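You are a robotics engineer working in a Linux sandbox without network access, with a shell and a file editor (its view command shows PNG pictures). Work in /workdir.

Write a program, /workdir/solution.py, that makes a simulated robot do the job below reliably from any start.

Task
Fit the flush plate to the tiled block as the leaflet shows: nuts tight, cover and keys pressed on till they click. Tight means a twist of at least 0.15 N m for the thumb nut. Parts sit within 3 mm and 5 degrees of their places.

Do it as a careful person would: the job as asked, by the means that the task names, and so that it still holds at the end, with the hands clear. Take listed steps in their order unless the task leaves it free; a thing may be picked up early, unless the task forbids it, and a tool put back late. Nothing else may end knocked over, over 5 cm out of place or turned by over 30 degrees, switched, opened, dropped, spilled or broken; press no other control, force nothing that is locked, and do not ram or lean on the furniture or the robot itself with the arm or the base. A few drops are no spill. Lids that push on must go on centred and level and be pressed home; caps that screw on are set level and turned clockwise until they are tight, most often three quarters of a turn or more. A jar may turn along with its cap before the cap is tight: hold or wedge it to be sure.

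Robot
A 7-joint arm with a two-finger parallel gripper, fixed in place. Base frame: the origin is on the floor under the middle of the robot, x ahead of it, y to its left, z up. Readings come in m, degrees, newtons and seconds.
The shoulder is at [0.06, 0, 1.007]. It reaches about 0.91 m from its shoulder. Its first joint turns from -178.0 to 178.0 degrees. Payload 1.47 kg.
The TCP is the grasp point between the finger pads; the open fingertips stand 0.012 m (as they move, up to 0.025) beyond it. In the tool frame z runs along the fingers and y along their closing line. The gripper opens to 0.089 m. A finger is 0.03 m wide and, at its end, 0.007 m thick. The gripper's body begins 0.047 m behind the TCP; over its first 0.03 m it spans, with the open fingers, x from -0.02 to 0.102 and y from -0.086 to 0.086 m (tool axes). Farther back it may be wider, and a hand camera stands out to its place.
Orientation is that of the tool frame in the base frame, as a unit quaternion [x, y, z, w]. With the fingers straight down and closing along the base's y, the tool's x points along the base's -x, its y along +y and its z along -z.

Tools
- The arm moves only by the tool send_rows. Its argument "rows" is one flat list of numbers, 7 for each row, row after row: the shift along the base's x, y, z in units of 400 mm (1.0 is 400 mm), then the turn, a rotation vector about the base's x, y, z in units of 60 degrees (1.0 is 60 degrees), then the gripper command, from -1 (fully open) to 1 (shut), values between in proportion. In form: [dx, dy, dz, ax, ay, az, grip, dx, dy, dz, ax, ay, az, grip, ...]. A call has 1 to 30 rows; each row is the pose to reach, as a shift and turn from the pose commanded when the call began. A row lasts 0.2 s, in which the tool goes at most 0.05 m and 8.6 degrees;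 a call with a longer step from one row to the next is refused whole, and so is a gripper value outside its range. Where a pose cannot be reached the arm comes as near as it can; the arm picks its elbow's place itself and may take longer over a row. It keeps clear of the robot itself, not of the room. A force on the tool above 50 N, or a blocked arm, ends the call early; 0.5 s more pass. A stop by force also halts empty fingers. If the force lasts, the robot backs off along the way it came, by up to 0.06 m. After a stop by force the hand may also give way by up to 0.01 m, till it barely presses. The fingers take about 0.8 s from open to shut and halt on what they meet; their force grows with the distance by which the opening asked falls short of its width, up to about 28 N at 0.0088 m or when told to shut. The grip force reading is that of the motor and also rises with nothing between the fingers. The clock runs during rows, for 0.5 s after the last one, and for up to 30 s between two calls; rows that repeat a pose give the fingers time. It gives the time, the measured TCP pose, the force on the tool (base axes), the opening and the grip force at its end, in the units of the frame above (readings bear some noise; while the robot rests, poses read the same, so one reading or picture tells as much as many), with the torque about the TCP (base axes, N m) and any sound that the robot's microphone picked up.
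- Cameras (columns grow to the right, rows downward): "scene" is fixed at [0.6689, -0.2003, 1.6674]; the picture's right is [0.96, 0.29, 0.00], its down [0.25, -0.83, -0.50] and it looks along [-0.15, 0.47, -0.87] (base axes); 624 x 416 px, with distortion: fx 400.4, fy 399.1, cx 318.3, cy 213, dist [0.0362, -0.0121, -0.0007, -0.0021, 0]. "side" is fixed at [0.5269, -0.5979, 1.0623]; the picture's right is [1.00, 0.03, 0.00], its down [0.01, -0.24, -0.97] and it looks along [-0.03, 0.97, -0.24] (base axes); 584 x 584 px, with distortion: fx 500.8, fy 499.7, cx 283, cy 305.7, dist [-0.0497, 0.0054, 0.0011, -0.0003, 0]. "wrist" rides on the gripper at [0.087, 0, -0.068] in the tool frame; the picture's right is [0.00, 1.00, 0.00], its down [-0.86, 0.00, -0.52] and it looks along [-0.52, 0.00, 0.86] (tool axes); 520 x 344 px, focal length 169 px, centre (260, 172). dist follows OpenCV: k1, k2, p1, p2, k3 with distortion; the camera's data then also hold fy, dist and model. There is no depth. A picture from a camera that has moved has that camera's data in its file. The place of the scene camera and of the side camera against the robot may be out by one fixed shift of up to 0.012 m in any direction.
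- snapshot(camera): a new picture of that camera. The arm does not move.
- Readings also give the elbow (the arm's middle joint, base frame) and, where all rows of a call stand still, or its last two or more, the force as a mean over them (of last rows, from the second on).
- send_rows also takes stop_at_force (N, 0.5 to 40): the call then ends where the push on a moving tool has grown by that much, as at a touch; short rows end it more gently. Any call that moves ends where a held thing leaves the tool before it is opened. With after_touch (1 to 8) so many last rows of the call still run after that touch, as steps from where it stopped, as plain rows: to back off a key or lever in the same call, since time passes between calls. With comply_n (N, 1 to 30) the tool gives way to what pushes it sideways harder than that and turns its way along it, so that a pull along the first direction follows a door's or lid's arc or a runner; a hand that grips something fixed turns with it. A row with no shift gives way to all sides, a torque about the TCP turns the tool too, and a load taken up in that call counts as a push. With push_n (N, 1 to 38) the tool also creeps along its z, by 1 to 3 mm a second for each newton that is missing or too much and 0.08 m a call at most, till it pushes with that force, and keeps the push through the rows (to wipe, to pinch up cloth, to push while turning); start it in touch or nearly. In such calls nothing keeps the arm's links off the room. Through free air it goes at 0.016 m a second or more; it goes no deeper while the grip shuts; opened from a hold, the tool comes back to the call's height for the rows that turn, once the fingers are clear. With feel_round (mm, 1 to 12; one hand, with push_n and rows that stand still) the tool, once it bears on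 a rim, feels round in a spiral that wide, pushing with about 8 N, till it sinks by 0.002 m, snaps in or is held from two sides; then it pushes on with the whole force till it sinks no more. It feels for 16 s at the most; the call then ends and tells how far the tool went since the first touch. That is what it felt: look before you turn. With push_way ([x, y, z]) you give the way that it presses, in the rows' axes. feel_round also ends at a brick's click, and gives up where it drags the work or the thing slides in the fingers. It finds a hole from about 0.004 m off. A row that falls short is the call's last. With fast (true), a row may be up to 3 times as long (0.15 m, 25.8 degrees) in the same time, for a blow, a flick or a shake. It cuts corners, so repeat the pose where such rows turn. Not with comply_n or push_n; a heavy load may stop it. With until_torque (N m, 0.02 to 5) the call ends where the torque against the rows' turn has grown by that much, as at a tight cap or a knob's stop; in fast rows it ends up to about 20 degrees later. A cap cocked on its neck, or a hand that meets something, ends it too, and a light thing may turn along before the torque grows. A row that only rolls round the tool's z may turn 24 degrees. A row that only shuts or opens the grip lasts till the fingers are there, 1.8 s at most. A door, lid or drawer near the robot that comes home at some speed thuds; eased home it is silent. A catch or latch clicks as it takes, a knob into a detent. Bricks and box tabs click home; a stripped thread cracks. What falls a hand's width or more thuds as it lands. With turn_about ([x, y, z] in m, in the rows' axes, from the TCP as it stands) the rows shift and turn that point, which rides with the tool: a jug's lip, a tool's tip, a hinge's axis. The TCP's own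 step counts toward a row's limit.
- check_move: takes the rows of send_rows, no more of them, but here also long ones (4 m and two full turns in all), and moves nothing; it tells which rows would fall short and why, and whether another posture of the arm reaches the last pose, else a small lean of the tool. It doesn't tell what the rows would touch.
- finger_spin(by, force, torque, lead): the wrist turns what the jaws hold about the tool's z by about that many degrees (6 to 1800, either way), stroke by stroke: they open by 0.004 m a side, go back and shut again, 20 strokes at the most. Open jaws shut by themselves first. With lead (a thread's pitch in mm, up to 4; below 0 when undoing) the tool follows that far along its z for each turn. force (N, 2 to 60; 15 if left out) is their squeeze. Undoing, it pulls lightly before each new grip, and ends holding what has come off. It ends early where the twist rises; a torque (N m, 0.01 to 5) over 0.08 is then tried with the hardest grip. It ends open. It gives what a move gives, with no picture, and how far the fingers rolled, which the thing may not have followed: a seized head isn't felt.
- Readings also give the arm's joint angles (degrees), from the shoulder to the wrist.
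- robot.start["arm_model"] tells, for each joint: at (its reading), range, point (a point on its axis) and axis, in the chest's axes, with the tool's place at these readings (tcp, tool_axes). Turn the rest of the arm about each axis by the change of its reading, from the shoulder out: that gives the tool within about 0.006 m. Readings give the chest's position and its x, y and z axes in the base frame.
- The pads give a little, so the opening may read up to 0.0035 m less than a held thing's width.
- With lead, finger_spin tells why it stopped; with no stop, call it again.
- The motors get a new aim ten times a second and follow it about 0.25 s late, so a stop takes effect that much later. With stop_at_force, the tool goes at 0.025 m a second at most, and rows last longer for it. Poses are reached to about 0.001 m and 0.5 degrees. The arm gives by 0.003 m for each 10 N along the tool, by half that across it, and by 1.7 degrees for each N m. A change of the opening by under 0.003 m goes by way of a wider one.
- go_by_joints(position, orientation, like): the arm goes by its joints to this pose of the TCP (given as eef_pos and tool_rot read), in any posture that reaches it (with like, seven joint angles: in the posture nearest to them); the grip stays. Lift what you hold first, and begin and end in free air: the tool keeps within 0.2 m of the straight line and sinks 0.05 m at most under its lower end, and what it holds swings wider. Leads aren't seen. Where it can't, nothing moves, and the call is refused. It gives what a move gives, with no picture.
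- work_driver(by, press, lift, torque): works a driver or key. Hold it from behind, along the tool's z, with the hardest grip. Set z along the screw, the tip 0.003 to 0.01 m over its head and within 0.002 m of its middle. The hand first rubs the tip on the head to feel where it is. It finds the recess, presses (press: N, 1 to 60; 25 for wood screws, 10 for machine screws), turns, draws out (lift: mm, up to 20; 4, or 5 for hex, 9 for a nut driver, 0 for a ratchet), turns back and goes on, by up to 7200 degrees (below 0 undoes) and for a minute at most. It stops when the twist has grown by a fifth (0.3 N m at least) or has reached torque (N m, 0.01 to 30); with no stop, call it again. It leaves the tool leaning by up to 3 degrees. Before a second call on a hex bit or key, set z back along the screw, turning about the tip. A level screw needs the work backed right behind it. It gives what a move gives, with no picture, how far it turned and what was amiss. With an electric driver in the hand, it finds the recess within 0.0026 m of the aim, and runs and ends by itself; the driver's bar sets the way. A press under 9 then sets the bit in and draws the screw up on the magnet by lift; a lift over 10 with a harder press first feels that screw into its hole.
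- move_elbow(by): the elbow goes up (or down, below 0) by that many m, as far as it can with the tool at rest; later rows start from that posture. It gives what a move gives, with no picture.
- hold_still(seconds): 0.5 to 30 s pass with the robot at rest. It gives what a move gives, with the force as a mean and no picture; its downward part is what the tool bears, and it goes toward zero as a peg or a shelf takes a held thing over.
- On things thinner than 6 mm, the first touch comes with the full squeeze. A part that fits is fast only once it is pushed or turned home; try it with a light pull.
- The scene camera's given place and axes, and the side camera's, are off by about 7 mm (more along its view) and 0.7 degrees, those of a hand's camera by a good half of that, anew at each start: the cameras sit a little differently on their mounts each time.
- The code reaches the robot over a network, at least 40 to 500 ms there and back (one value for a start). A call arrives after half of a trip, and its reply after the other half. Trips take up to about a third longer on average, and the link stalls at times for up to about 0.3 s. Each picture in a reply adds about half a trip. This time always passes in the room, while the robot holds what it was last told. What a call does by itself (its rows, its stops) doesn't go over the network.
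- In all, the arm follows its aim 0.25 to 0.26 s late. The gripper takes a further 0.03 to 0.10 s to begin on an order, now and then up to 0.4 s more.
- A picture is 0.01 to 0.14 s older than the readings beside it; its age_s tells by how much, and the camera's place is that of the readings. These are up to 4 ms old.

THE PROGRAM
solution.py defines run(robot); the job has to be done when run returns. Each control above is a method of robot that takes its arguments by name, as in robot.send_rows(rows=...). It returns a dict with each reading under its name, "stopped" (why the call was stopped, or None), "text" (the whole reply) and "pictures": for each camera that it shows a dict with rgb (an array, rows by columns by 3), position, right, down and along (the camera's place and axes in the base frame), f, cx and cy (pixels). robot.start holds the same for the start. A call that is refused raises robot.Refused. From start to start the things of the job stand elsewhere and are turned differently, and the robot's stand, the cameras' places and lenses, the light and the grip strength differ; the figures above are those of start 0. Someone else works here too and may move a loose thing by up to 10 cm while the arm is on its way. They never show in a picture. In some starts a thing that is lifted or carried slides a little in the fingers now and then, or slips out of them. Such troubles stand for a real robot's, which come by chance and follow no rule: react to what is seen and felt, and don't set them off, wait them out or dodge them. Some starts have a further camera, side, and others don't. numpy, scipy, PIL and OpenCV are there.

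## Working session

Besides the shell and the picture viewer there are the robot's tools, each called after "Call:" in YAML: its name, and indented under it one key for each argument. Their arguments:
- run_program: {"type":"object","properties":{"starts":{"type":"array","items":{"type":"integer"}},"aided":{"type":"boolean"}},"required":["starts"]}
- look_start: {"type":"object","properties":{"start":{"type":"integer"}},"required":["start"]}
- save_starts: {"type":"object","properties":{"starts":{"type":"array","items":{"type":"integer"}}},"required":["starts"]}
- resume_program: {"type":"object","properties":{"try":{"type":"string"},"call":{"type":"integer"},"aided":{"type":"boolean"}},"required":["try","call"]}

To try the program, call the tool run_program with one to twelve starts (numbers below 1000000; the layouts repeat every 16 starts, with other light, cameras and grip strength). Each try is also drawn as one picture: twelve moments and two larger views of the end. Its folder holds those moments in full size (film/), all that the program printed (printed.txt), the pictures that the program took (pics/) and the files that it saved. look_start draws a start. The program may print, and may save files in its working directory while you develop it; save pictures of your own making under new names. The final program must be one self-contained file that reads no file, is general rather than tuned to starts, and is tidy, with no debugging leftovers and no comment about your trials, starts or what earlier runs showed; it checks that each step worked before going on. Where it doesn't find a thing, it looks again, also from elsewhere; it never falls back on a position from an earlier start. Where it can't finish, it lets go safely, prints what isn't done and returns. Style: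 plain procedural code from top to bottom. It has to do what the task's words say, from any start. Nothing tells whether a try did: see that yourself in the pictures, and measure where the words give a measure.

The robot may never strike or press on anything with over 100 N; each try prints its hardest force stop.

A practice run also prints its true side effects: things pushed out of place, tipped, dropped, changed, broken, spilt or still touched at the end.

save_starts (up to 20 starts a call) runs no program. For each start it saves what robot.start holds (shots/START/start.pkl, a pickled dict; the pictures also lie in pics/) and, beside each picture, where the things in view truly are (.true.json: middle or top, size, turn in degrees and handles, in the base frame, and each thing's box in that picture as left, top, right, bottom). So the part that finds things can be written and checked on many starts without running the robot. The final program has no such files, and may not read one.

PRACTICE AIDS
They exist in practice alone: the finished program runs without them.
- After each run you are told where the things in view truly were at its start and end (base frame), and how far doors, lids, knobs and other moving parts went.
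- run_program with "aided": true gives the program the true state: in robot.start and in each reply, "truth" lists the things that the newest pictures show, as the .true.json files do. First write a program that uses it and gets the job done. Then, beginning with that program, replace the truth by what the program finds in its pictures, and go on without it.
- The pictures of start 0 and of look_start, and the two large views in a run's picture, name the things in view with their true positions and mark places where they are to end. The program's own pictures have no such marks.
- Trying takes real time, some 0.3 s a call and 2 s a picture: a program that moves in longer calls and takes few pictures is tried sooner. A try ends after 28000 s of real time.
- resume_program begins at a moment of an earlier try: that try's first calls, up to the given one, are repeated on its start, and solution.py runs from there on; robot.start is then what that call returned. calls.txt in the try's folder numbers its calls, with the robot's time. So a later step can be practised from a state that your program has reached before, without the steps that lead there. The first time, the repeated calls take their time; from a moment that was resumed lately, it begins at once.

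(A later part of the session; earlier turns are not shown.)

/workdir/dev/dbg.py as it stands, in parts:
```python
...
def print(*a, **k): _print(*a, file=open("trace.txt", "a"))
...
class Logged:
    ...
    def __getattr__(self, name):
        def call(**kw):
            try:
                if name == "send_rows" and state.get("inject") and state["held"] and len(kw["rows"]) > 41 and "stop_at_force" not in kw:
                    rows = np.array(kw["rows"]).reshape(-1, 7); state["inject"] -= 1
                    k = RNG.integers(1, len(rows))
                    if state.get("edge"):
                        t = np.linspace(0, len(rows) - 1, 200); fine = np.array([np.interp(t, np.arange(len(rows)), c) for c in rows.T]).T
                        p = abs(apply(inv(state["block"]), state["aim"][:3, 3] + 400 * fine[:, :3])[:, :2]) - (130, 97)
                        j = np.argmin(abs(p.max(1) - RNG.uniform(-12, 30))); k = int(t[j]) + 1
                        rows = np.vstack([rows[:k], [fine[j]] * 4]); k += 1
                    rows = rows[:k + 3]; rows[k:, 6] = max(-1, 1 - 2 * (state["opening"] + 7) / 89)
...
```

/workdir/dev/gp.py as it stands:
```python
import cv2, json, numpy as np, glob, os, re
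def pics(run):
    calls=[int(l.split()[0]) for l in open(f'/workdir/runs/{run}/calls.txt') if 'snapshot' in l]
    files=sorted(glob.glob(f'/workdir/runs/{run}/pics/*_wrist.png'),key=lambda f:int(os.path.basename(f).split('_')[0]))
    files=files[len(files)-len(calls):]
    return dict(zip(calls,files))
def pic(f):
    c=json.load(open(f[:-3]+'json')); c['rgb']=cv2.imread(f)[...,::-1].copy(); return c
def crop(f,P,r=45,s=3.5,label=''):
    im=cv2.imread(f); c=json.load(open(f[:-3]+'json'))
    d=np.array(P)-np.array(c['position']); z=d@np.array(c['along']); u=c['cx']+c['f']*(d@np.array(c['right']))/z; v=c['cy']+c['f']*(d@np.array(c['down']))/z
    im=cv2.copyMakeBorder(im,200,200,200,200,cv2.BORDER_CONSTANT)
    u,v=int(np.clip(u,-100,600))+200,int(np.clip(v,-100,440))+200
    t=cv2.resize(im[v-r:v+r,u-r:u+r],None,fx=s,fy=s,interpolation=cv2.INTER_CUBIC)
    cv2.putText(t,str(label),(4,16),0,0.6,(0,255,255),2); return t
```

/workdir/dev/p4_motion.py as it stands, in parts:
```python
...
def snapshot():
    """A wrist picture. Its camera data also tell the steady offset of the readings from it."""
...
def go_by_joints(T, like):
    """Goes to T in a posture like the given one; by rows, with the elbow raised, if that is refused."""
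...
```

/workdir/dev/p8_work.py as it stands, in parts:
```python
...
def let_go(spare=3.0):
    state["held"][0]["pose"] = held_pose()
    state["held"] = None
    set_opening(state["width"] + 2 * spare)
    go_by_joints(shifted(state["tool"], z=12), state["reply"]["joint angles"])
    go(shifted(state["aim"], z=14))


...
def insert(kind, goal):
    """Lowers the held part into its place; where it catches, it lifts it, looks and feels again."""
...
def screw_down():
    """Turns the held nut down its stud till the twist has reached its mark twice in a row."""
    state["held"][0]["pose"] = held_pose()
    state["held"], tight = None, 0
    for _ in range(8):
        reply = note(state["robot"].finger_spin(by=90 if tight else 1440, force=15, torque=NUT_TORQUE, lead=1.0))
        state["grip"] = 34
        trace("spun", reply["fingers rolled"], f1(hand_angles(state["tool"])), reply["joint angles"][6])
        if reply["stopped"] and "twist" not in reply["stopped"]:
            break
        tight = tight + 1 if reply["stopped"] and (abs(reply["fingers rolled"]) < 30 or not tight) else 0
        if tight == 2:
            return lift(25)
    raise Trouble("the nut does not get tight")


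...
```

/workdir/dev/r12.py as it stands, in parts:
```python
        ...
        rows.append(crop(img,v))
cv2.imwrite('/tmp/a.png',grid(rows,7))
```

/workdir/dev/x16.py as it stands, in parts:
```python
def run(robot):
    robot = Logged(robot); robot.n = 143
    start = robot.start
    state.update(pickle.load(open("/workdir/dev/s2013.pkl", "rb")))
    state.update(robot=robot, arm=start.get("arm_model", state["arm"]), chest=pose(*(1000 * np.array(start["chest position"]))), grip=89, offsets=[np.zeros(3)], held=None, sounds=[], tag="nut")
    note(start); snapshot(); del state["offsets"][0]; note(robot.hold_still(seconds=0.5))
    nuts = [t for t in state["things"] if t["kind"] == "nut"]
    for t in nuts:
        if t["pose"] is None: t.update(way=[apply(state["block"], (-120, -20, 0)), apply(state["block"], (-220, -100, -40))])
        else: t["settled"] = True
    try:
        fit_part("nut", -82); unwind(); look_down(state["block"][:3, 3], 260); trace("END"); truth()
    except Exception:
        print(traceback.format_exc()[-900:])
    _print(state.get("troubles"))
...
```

Call:
resume_program:
  try: "047_start3011"
  call: 132
  aided: false

```text
start 3011: the program ran to its end; ended at 597 s after 19 calls; force stops 0; side effects: flush nut is still touched; picture: runs/049_start3011/film.png
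truly, at the start (base frame, m): rocker middle [0.264, 0.457, 0.754], turned 128.0 degrees; push rod middle [0.71, 0.008, 0.747], turned -40.0 degrees; rocker middle [0.306, 0.333, 0.748], turned -91.0 degrees; push rod middle [0.777, 0.004, 0.747], turned 149.0 degrees; guide plate middle [0.161, 0.602, 0.754], turned -47.0 degrees; mounting frame middle [0.305, 0.658, 0.753], turned -47.0 degrees; thumb nut middle [0.442, 0.188, 0.745], turned -89.0 degrees; thumb nut middle [0.565, 0.074, 0.745], turned -118.0 degrees; cover plate middle [0.728, 0.233, 0.758], turned -45.0 degrees; large flush key middle [0.564, 0.193, 0.754], turned -45.0 degrees; small flush key middle [0.624, 0.109, 0.754], turned 87.0 degrees; key board middle [0.686, 0.191, 0.758], turned -45.0 degrees
truly, at the end (base frame, m): rocker middle [0.516, 0.403, 0.768], turned -45.0 degrees; push rod middle [0.71, 0.008, 0.747], turned -40.0 degrees; rocker middle [0.48, 0.439, 0.768], turned -45.0 degrees; push rod middle [0.777, 0.004, 0.747], turned 149.0 degrees; guide plate middle [0.492, 0.414, 0.789], turned -45.0 degrees; mounting frame middle [0.49, 0.414, 0.793], turned 135.0 degrees; thumb nut middle [0.433, 0.471, 0.795], turned -99.0 degrees; thumb nut middle [0.565, 0.074, 0.745], turned -118.0 degrees; cover plate middle [0.728, 0.233, 0.758], turned -45.0 degrees; large flush key middle [0.564, 0.193, 0.754], turned -45.0 degrees; small flush key middle [0.624, 0.109, 0.754], turned 87.0 degrees; tiled block middle [0.491, 0.414, 0.769], turned -45.0 degrees; rocker board middle [0.259, 0.615, 0.744], turned -47.0 degrees; flush plate leaflet middle [0.753, 0.582, 0.873], turned -41.0 degrees; key board middle [0.686, 0.191, 0.758], turned -45.0 degrees
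0 0.25 330.9 rolled 21.0 strokes 2 | the twist at the wrist rose to the torque asked for | [0.4334, 0.4716, 0.817] [0.0, -0.01, -0.02]
1 0.2 348.4 rolled 11.0 strokes 2 | the twist at the wrist rose to the torque asked for | [0.4334, 0.4714, 0.8171] [-0.01, -0.02, 0.01]
2 0.2 359.2 rolled 2.0 strokes 2 | the twist at the wrist rose to the torque asked for | [0.4333, 0.4718, 0.8171] [0.0, -0.02, 0.03]
3 0.25 370.3 rolled 1.0 strokes 2 | the twist at the wrist rose to the torque asked for | [0.4332, 0.4722, 0.8171] [-0.01, 0.01, -0.01]
4 0.2 381.4 rolled 0.0 strokes 2 | the twist at the wrist rose to the torque asked for | [0.4329, 0.4722, 0.8171] [0.03, 0.0, 0.03]
5 0.2 392.4 rolled 0.0 strokes 2 | the twist at the wrist rose to the torque asked for | [0.4328, 0.4726, 0.8171] [0.0, -0.02, 0.02]
6 0.25 412.4 rolled 60.0 strokes 3 | the twist at the wrist rose to the torque asked for | [0.4329, 0.4721, 0.8174] [-0.01, 0.01, 0.02]
7 0.2 439.8 rolled 59.0 strokes 4 | the twist at the wrist rose to the torque asked for | [0.4329, 0.4719, 0.8174] [0.05, -0.03, 0.01]
8 0.2 450.6 rolled 1.0 strokes 2 | the twist at the wrist rose to the torque asked for | [0.4328, 0.4723, 0.8175] [0.0, 0.01, 0.01]
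9 0.25 461.7 rolled 0.0 strokes 2 | the twist at the wrist rose to the torque asked for | [0.4329, 0.4733, 0.8176] [-0.01, -0.01, 0.02]
10 0.2 472.7 rolled 0.0 strokes 2 | the twist at the wrist rose to the torque asked for | [0.4328, 0.4736, 0.8176] [-0.02, -0.01, 0.01]
11 0.2 483.8 rolled 1.0 strokes 2 | the twist at the wrist rose to the torque asked for | [0.4326, 0.4737, 0.8174] [-0.01, -0.01, -0.03]
12 0.25 513.1 rolled 79.0 strokes 4 | the twist at the wrist rose to the torque asked for | [0.4327, 0.4723, 0.8176] [0.02, 0.01, 0.02]
13 0.2 524.5 rolled 0.0 strokes 2 | the twist at the wrist rose to the torque asked for | [0.4326, 0.4726, 0.8176] [-0.02, -0.05, 0.0]
14 0.2 544.0 rolled 53.0 strokes 3 | the twist at the wrist rose to the torque asked for | [0.4327, 0.472, 0.8173] [0.0, -0.02, 0.02]
15 0.25 573.4 rolled 79.0 strokes 4 | the twist at the wrist rose to the torque asked for | [0.4331, 0.4715, 0.8163] [0.03, 0.0, -0.01]
16 0.2 584.4 rolled 0.0 strokes 2 | the twist at the wrist rose to the torque asked for | [0.433, 0.4717, 0.8163] [-0.01, -0.04, 0.04]
17 0.2 595.5 rolled 0.0 strokes 2 | the twist at the wrist rose to the torque asked for | [0.433, 0.4719, 0.8163] [-0.01, -0.02, -0.01]
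grip 21.0
```

```bash
cd /workdir; cp dev/old5/tidy_047.py solution.py; md5sum solution.py
```

```text
cf0d7f28c4ce2a21b00e24e6e181a1d4  solution.py
```

```bash
cd /workdir/dev; rm -f /tmp/a.png /tmp/b.png; cat > /tmp/v.py <<'E'
import sys; sys.path.insert(0,'/workdir/dev')
from gp import *
ev=[(3001,68),(3001,262),(3003,27),(3004,150),(3005,271),(3005,415),(3005,464),(3007,171),(3007,193),(3009,43),(3010,204)]
rows=[]
for s,n in ev:
    run=f'047_start{s}'; P=pics(run); K=sorted(P)
    L={int(l.split()[0]):l.split()[3] for l in open(f'/workdir/runs/{run}/calls.txt')}
    print(s,n,' '.join({'send_rows':'R','snapshot':'SNAP','go_by_joints':'J','hold_still':'[HOLD]','finger_spin':'SPIN'}.get(L[k],L[k]) for k in range(n-12,n+12)))
    ks=[k for k in K if k<n][-2:]+[k for k in K if k>n][:2]
    t=[]
    for k in ks:
        im=cv2.resize(cv2.imread(P[k]),None,fx=0.62,fy=0.62,interpolation=cv2.INTER_AREA); cv2.putText(im,f'{s} #{k} '+('before' if k<n else 'after'),(4,16),0,0.55,(0,0,255),2); t.append(im)
    rows.append(np.hstack(t))
cv2.imwrite('/tmp/a.png',np.vstack(rows[:6])); cv2.imwrite('/tmp/b.png',np.vstack(rows[6:]))
E
python3 /tmp/v.py
```

```text
3001 68 R J R SNAP R SNAP R SNAP R J R SNAP [HOLD] R R R SNAP R SNAP R SNAP R J J
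3001 262 R SNAP R SNAP R J J R R SNAP R R [HOLD] R R R J R SNAP R SNAP R SNAP R
3003 27 R J R SNAP R SNAP R SNAP R SNAP R SNAP [HOLD] R R R SNAP R SNAP R SNAP R SNAP R
3004 150 SNAP R R SNAP R J R R R R R R [HOLD] R R R SNAP R SNAP R SNAP R J J
3005 271 R R J R SNAP R R SNAP R SNAP R SNAP [HOLD] R R R SNAP R SNAP R SNAP R SNAP R
3005 415 R J J R R R R J J R R R [HOLD] R R R SNAP R SNAP R J R R SNAP
3005 464 R R R J R R R R J R R R [HOLD] R R R SNAP R SNAP R SNAP R J R
3007 171 R SNAP R SNAP R SNAP R J R R R R [HOLD] R R R SNAP R SNAP R SNAP R SNAP R
3007 193 SNAP R SNAP R SNAP R J J R R R R [HOLD] R R R SNAP R SNAP R SNAP R SNAP R
3009 43 R SNAP R SNAP R SNAP R SNAP R SNAP R SNAP [HOLD] R R R SNAP R SNAP R SNAP R SNAP R
3010 204 R R J R R SNAP R SNAP R SNAP R SNAP [HOLD] R R R SNAP R SNAP R SNAP R J R
```

View /tmp/a.png

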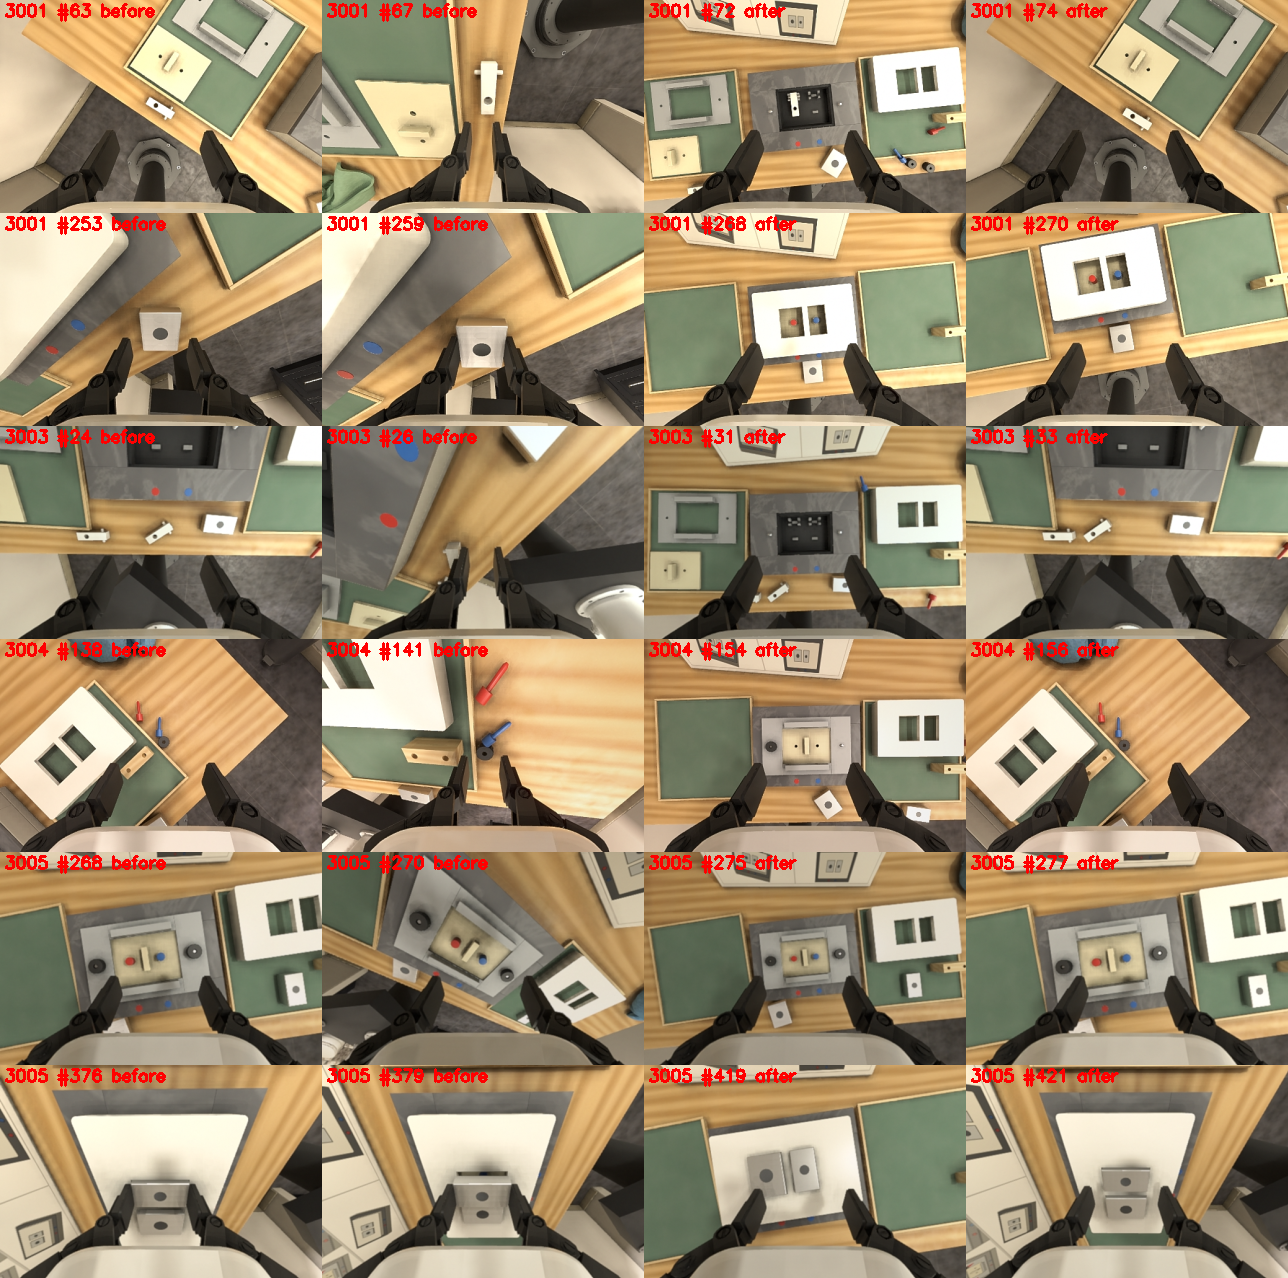

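View /tmp/b.png

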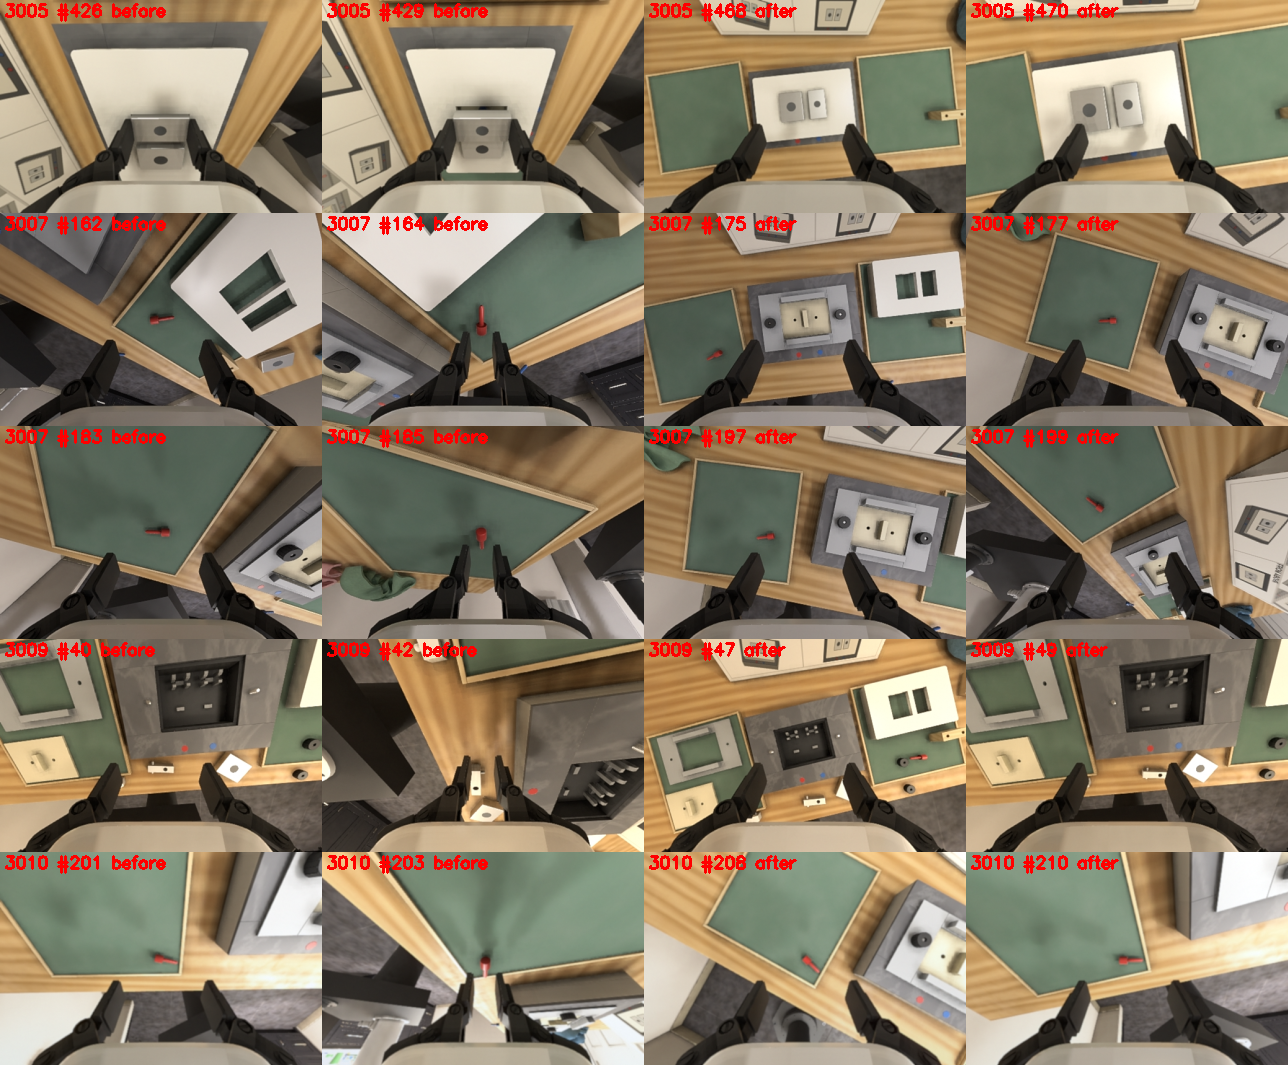

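```bash
cd /workdir; tail -30 runs/047_start3005/calls.txt | tr '\n' ';' | sed 's/send_rows/R/g; s/snapshot/SNAP/g; s/go_by_joints/J/g; s/ s / /g'; echo; cat > solution.py <<'E'
import numpy as np
from scipy.spatial.transform import Rotation
def run(robot):
    def show(tag, r): print(tag, r["eef_pos"], "F", r["force"], "w", r["width"], "|", r["stopped"], "|", r.get("heard"))
    truth = robot.snapshot(camera="wrist")["truth"]
    key = [t for t in truth if t["name"] == "small flush key"][0]
    x, y, z = key["centre"]
    q = Rotation.from_euler("ZYX", [135, 0, 180], degrees=True).as_quat().tolist()
    g = 1 - 2 * 76 / 89
    robot.send_rows(rows=[0, 0, 0, 0, 0, 0, g])
    show("over", robot.go_by_joints(position=[x, y, z + 0.09], orientation=q, like=robot.start["joint angles"][:6] + [robot.start["joint angles"][6] - 90]))
    show("near", robot.go_by_joints(position=[x, y, z + 0.042], orientation=q, like=robot.hold_still(seconds=0.5)["joint angles"]))
    show("down", robot.send_rows(rows=[v for k in range(1, 6) for v in (0, 0, -0.01 * k, 0, 0, 0, g)], stop_at_force=5))
    show("shut", robot.send_rows(rows=[0, 0, 0, 0, 0, 0, 1.0]))
    for i in range(8):
        show("pull %d" % i, robot.send_rows(rows=[0, 0, 0.003, 0, 0, 0, 1.0] * 3))
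    print([(t["name"], t["centre"]) for t in robot.snapshot(camera="wrist")["truth"] if "key" in t["name"] or "cover" in t["name"]])
E
```

```text
462 968.4 R;463 969.5 R;464 970.6 hold_still;465 971.6 R;466 973.2 R;467 974.6 R;468 974.7 SNAP;469 975.7 R;470 975.8 SNAP;471 978.8 R;472 978.9 SNAP;473 979.8 R;474 980.6 J;475 982.2 R;476 983.9 R;477 983.9 SNAP;478 985.0 R;479 985.8 R;480 985.8 SNAP;481 986.9 J;482 987.7 J;483 989.1 R;484 990.1 R;485 990.9 J;486 991.8 R;487 991.9 SNAP;488 995.8 R;489 995.8 SNAP;490 996.8 R;491 998.9 J;
```

Call:
resume_program:
  try: "047_start3005"
  call: 491
  aided: true

```text
start 3005: the program ran to its end; ended at 1018 s after 16 calls; force stops 0; side effects: key small is still touched; picture: runs/050_start3005/film.png
truly, at the start (base frame, m): rocker middle [0.333, 0.458, 0.754], turned 74.0 degrees; push rod middle [0.694, 0.323, 0.752], turned -128.0 degrees; rocker middle [0.168, 0.464, 0.748], turned 61.0 degrees; push rod middle [0.564, 0.22, 0.747], turned 130.0 degrees; guide plate middle [0.217, 0.565, 0.754], turned -42.0 degrees; mounting frame middle [0.357, 0.632, 0.753], turned -42.0 degrees; thumb nut middle [0.737, -0.063, 0.745], turned 134.0 degrees; thumb nut middle [0.887, 0.069, 0.745], turned -102.0 degrees; cover plate middle [0.764, 0.198, 0.758], turned -45.0 degrees; large flush key middle [0.36, 0.334, 0.748], turned 147.0 degrees; small flush key middle [0.653, 0.104, 0.754], turned -45.0 degrees; tiled block middle [0.527, 0.378, 0.769], turned -45.0 degrees; rocker board middle [0.315, 0.586, 0.744], turned -42.0 degrees
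truly, at the end (base frame, m): rocker middle [0.515, 0.404, 0.768], turned -45.0 degrees; push rod middle [0.508, 0.396, 0.779], turned 83.0 degrees; rocker middle [0.552, 0.368, 0.768], turned -45.0 degrees; push rod middle [0.544, 0.359, 0.779], turned 19.0 degrees; guide plate middle [0.527, 0.377, 0.789], turned -45.0 degrees; mounting frame middle [0.527, 0.378, 0.793], turned 135.0 degrees; thumb nut middle [0.585, 0.32, 0.795], turned -175.0 degrees; thumb nut middle [0.469, 0.436, 0.795], turned -103.0 degrees; cover plate middle [0.527, 0.378, 0.798], turned -45.0 degrees; large flush key middle [0.506, 0.399, 0.808], turned 135.0 degrees; small flush key middle [0.547, 0.358, 0.817], turned -45.0 degrees; tiled block middle [0.527, 0.378, 0.769], turned -45.0 degrees; key board middle [0.721, 0.156, 0.758], turned -45.0 degrees; flush plate leaflet middle [0.742, 0.588, 0.873], turned -51.0 degrees; rocker board middle [0.315, 0.586, 0.744], turned -42.0 degrees
over [0.547, 0.3584, 0.8978] F [0.9, -0.2, 0.0] w 0.076 | None | None
near [0.5472, 0.3584, 0.8497] F [0.0, 0.8, -0.4] w 0.076 | None | None
down [0.5472, 0.3586, 0.8307] F [0.1, -0.4, 0.6] w 0.076 | None | None
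shut [0.5468, 0.3586, 0.8305] F [-0.8, -0.9, 0.5] w 0.064 | None | pop
pull 0 [0.5465, 0.3578, 0.8317] F [-1.2, 1.2, -0.6] w 0.064 | None | None
pull 1 [0.5467, 0.3581, 0.8328] F [-1.3, 0.4, 0.0] w 0.064 | None | None
pull 2 [0.5467, 0.358, 0.8335] F [-0.5, 0.6, -0.5] w 0.064 | None | None
pull 3 [0.5466, 0.3579, 0.8354] F [-0.2, 0.0, 0.2] w 0.064 | None | None
pull 4 [0.5465, 0.3579, 0.8363] F [-0.5, 0.3, -0.9] w 0.064 | None | None
pull 5 [0.5466, 0.358, 0.8374] F [0.3, 0.0, 0.3] w 0.064 | None | None
pull 6 [0.5467, 0.358, 0.8384] F [0.1, 0.3, -0.3] w 0.064 | None | None
pull 7 [0.5467, 0.358, 0.8394] F [0.7, -0.4, -0.1] w 0.064 | None | None
[('cover plate', [0.527, 0.378, 0.798]), ('large flush key', [0.506, 0.399, 0.808]), ('small flush key', [0.547, 0.358, 0.817]), ('key board', [0.721, 0.156, 0.758])]
```

```bash
cd /workdir; cp dev/old5/tidy_047.py solution.py; md5sum solution.py runs/047_start3005/solution.py
```

```text
cf0d7f28c4ce2a21b00e24e6e181a1d4  solution.py
cf0d7f28c4ce2a21b00e24e6e181a1d4  runs/047_start3005/solution.py
```

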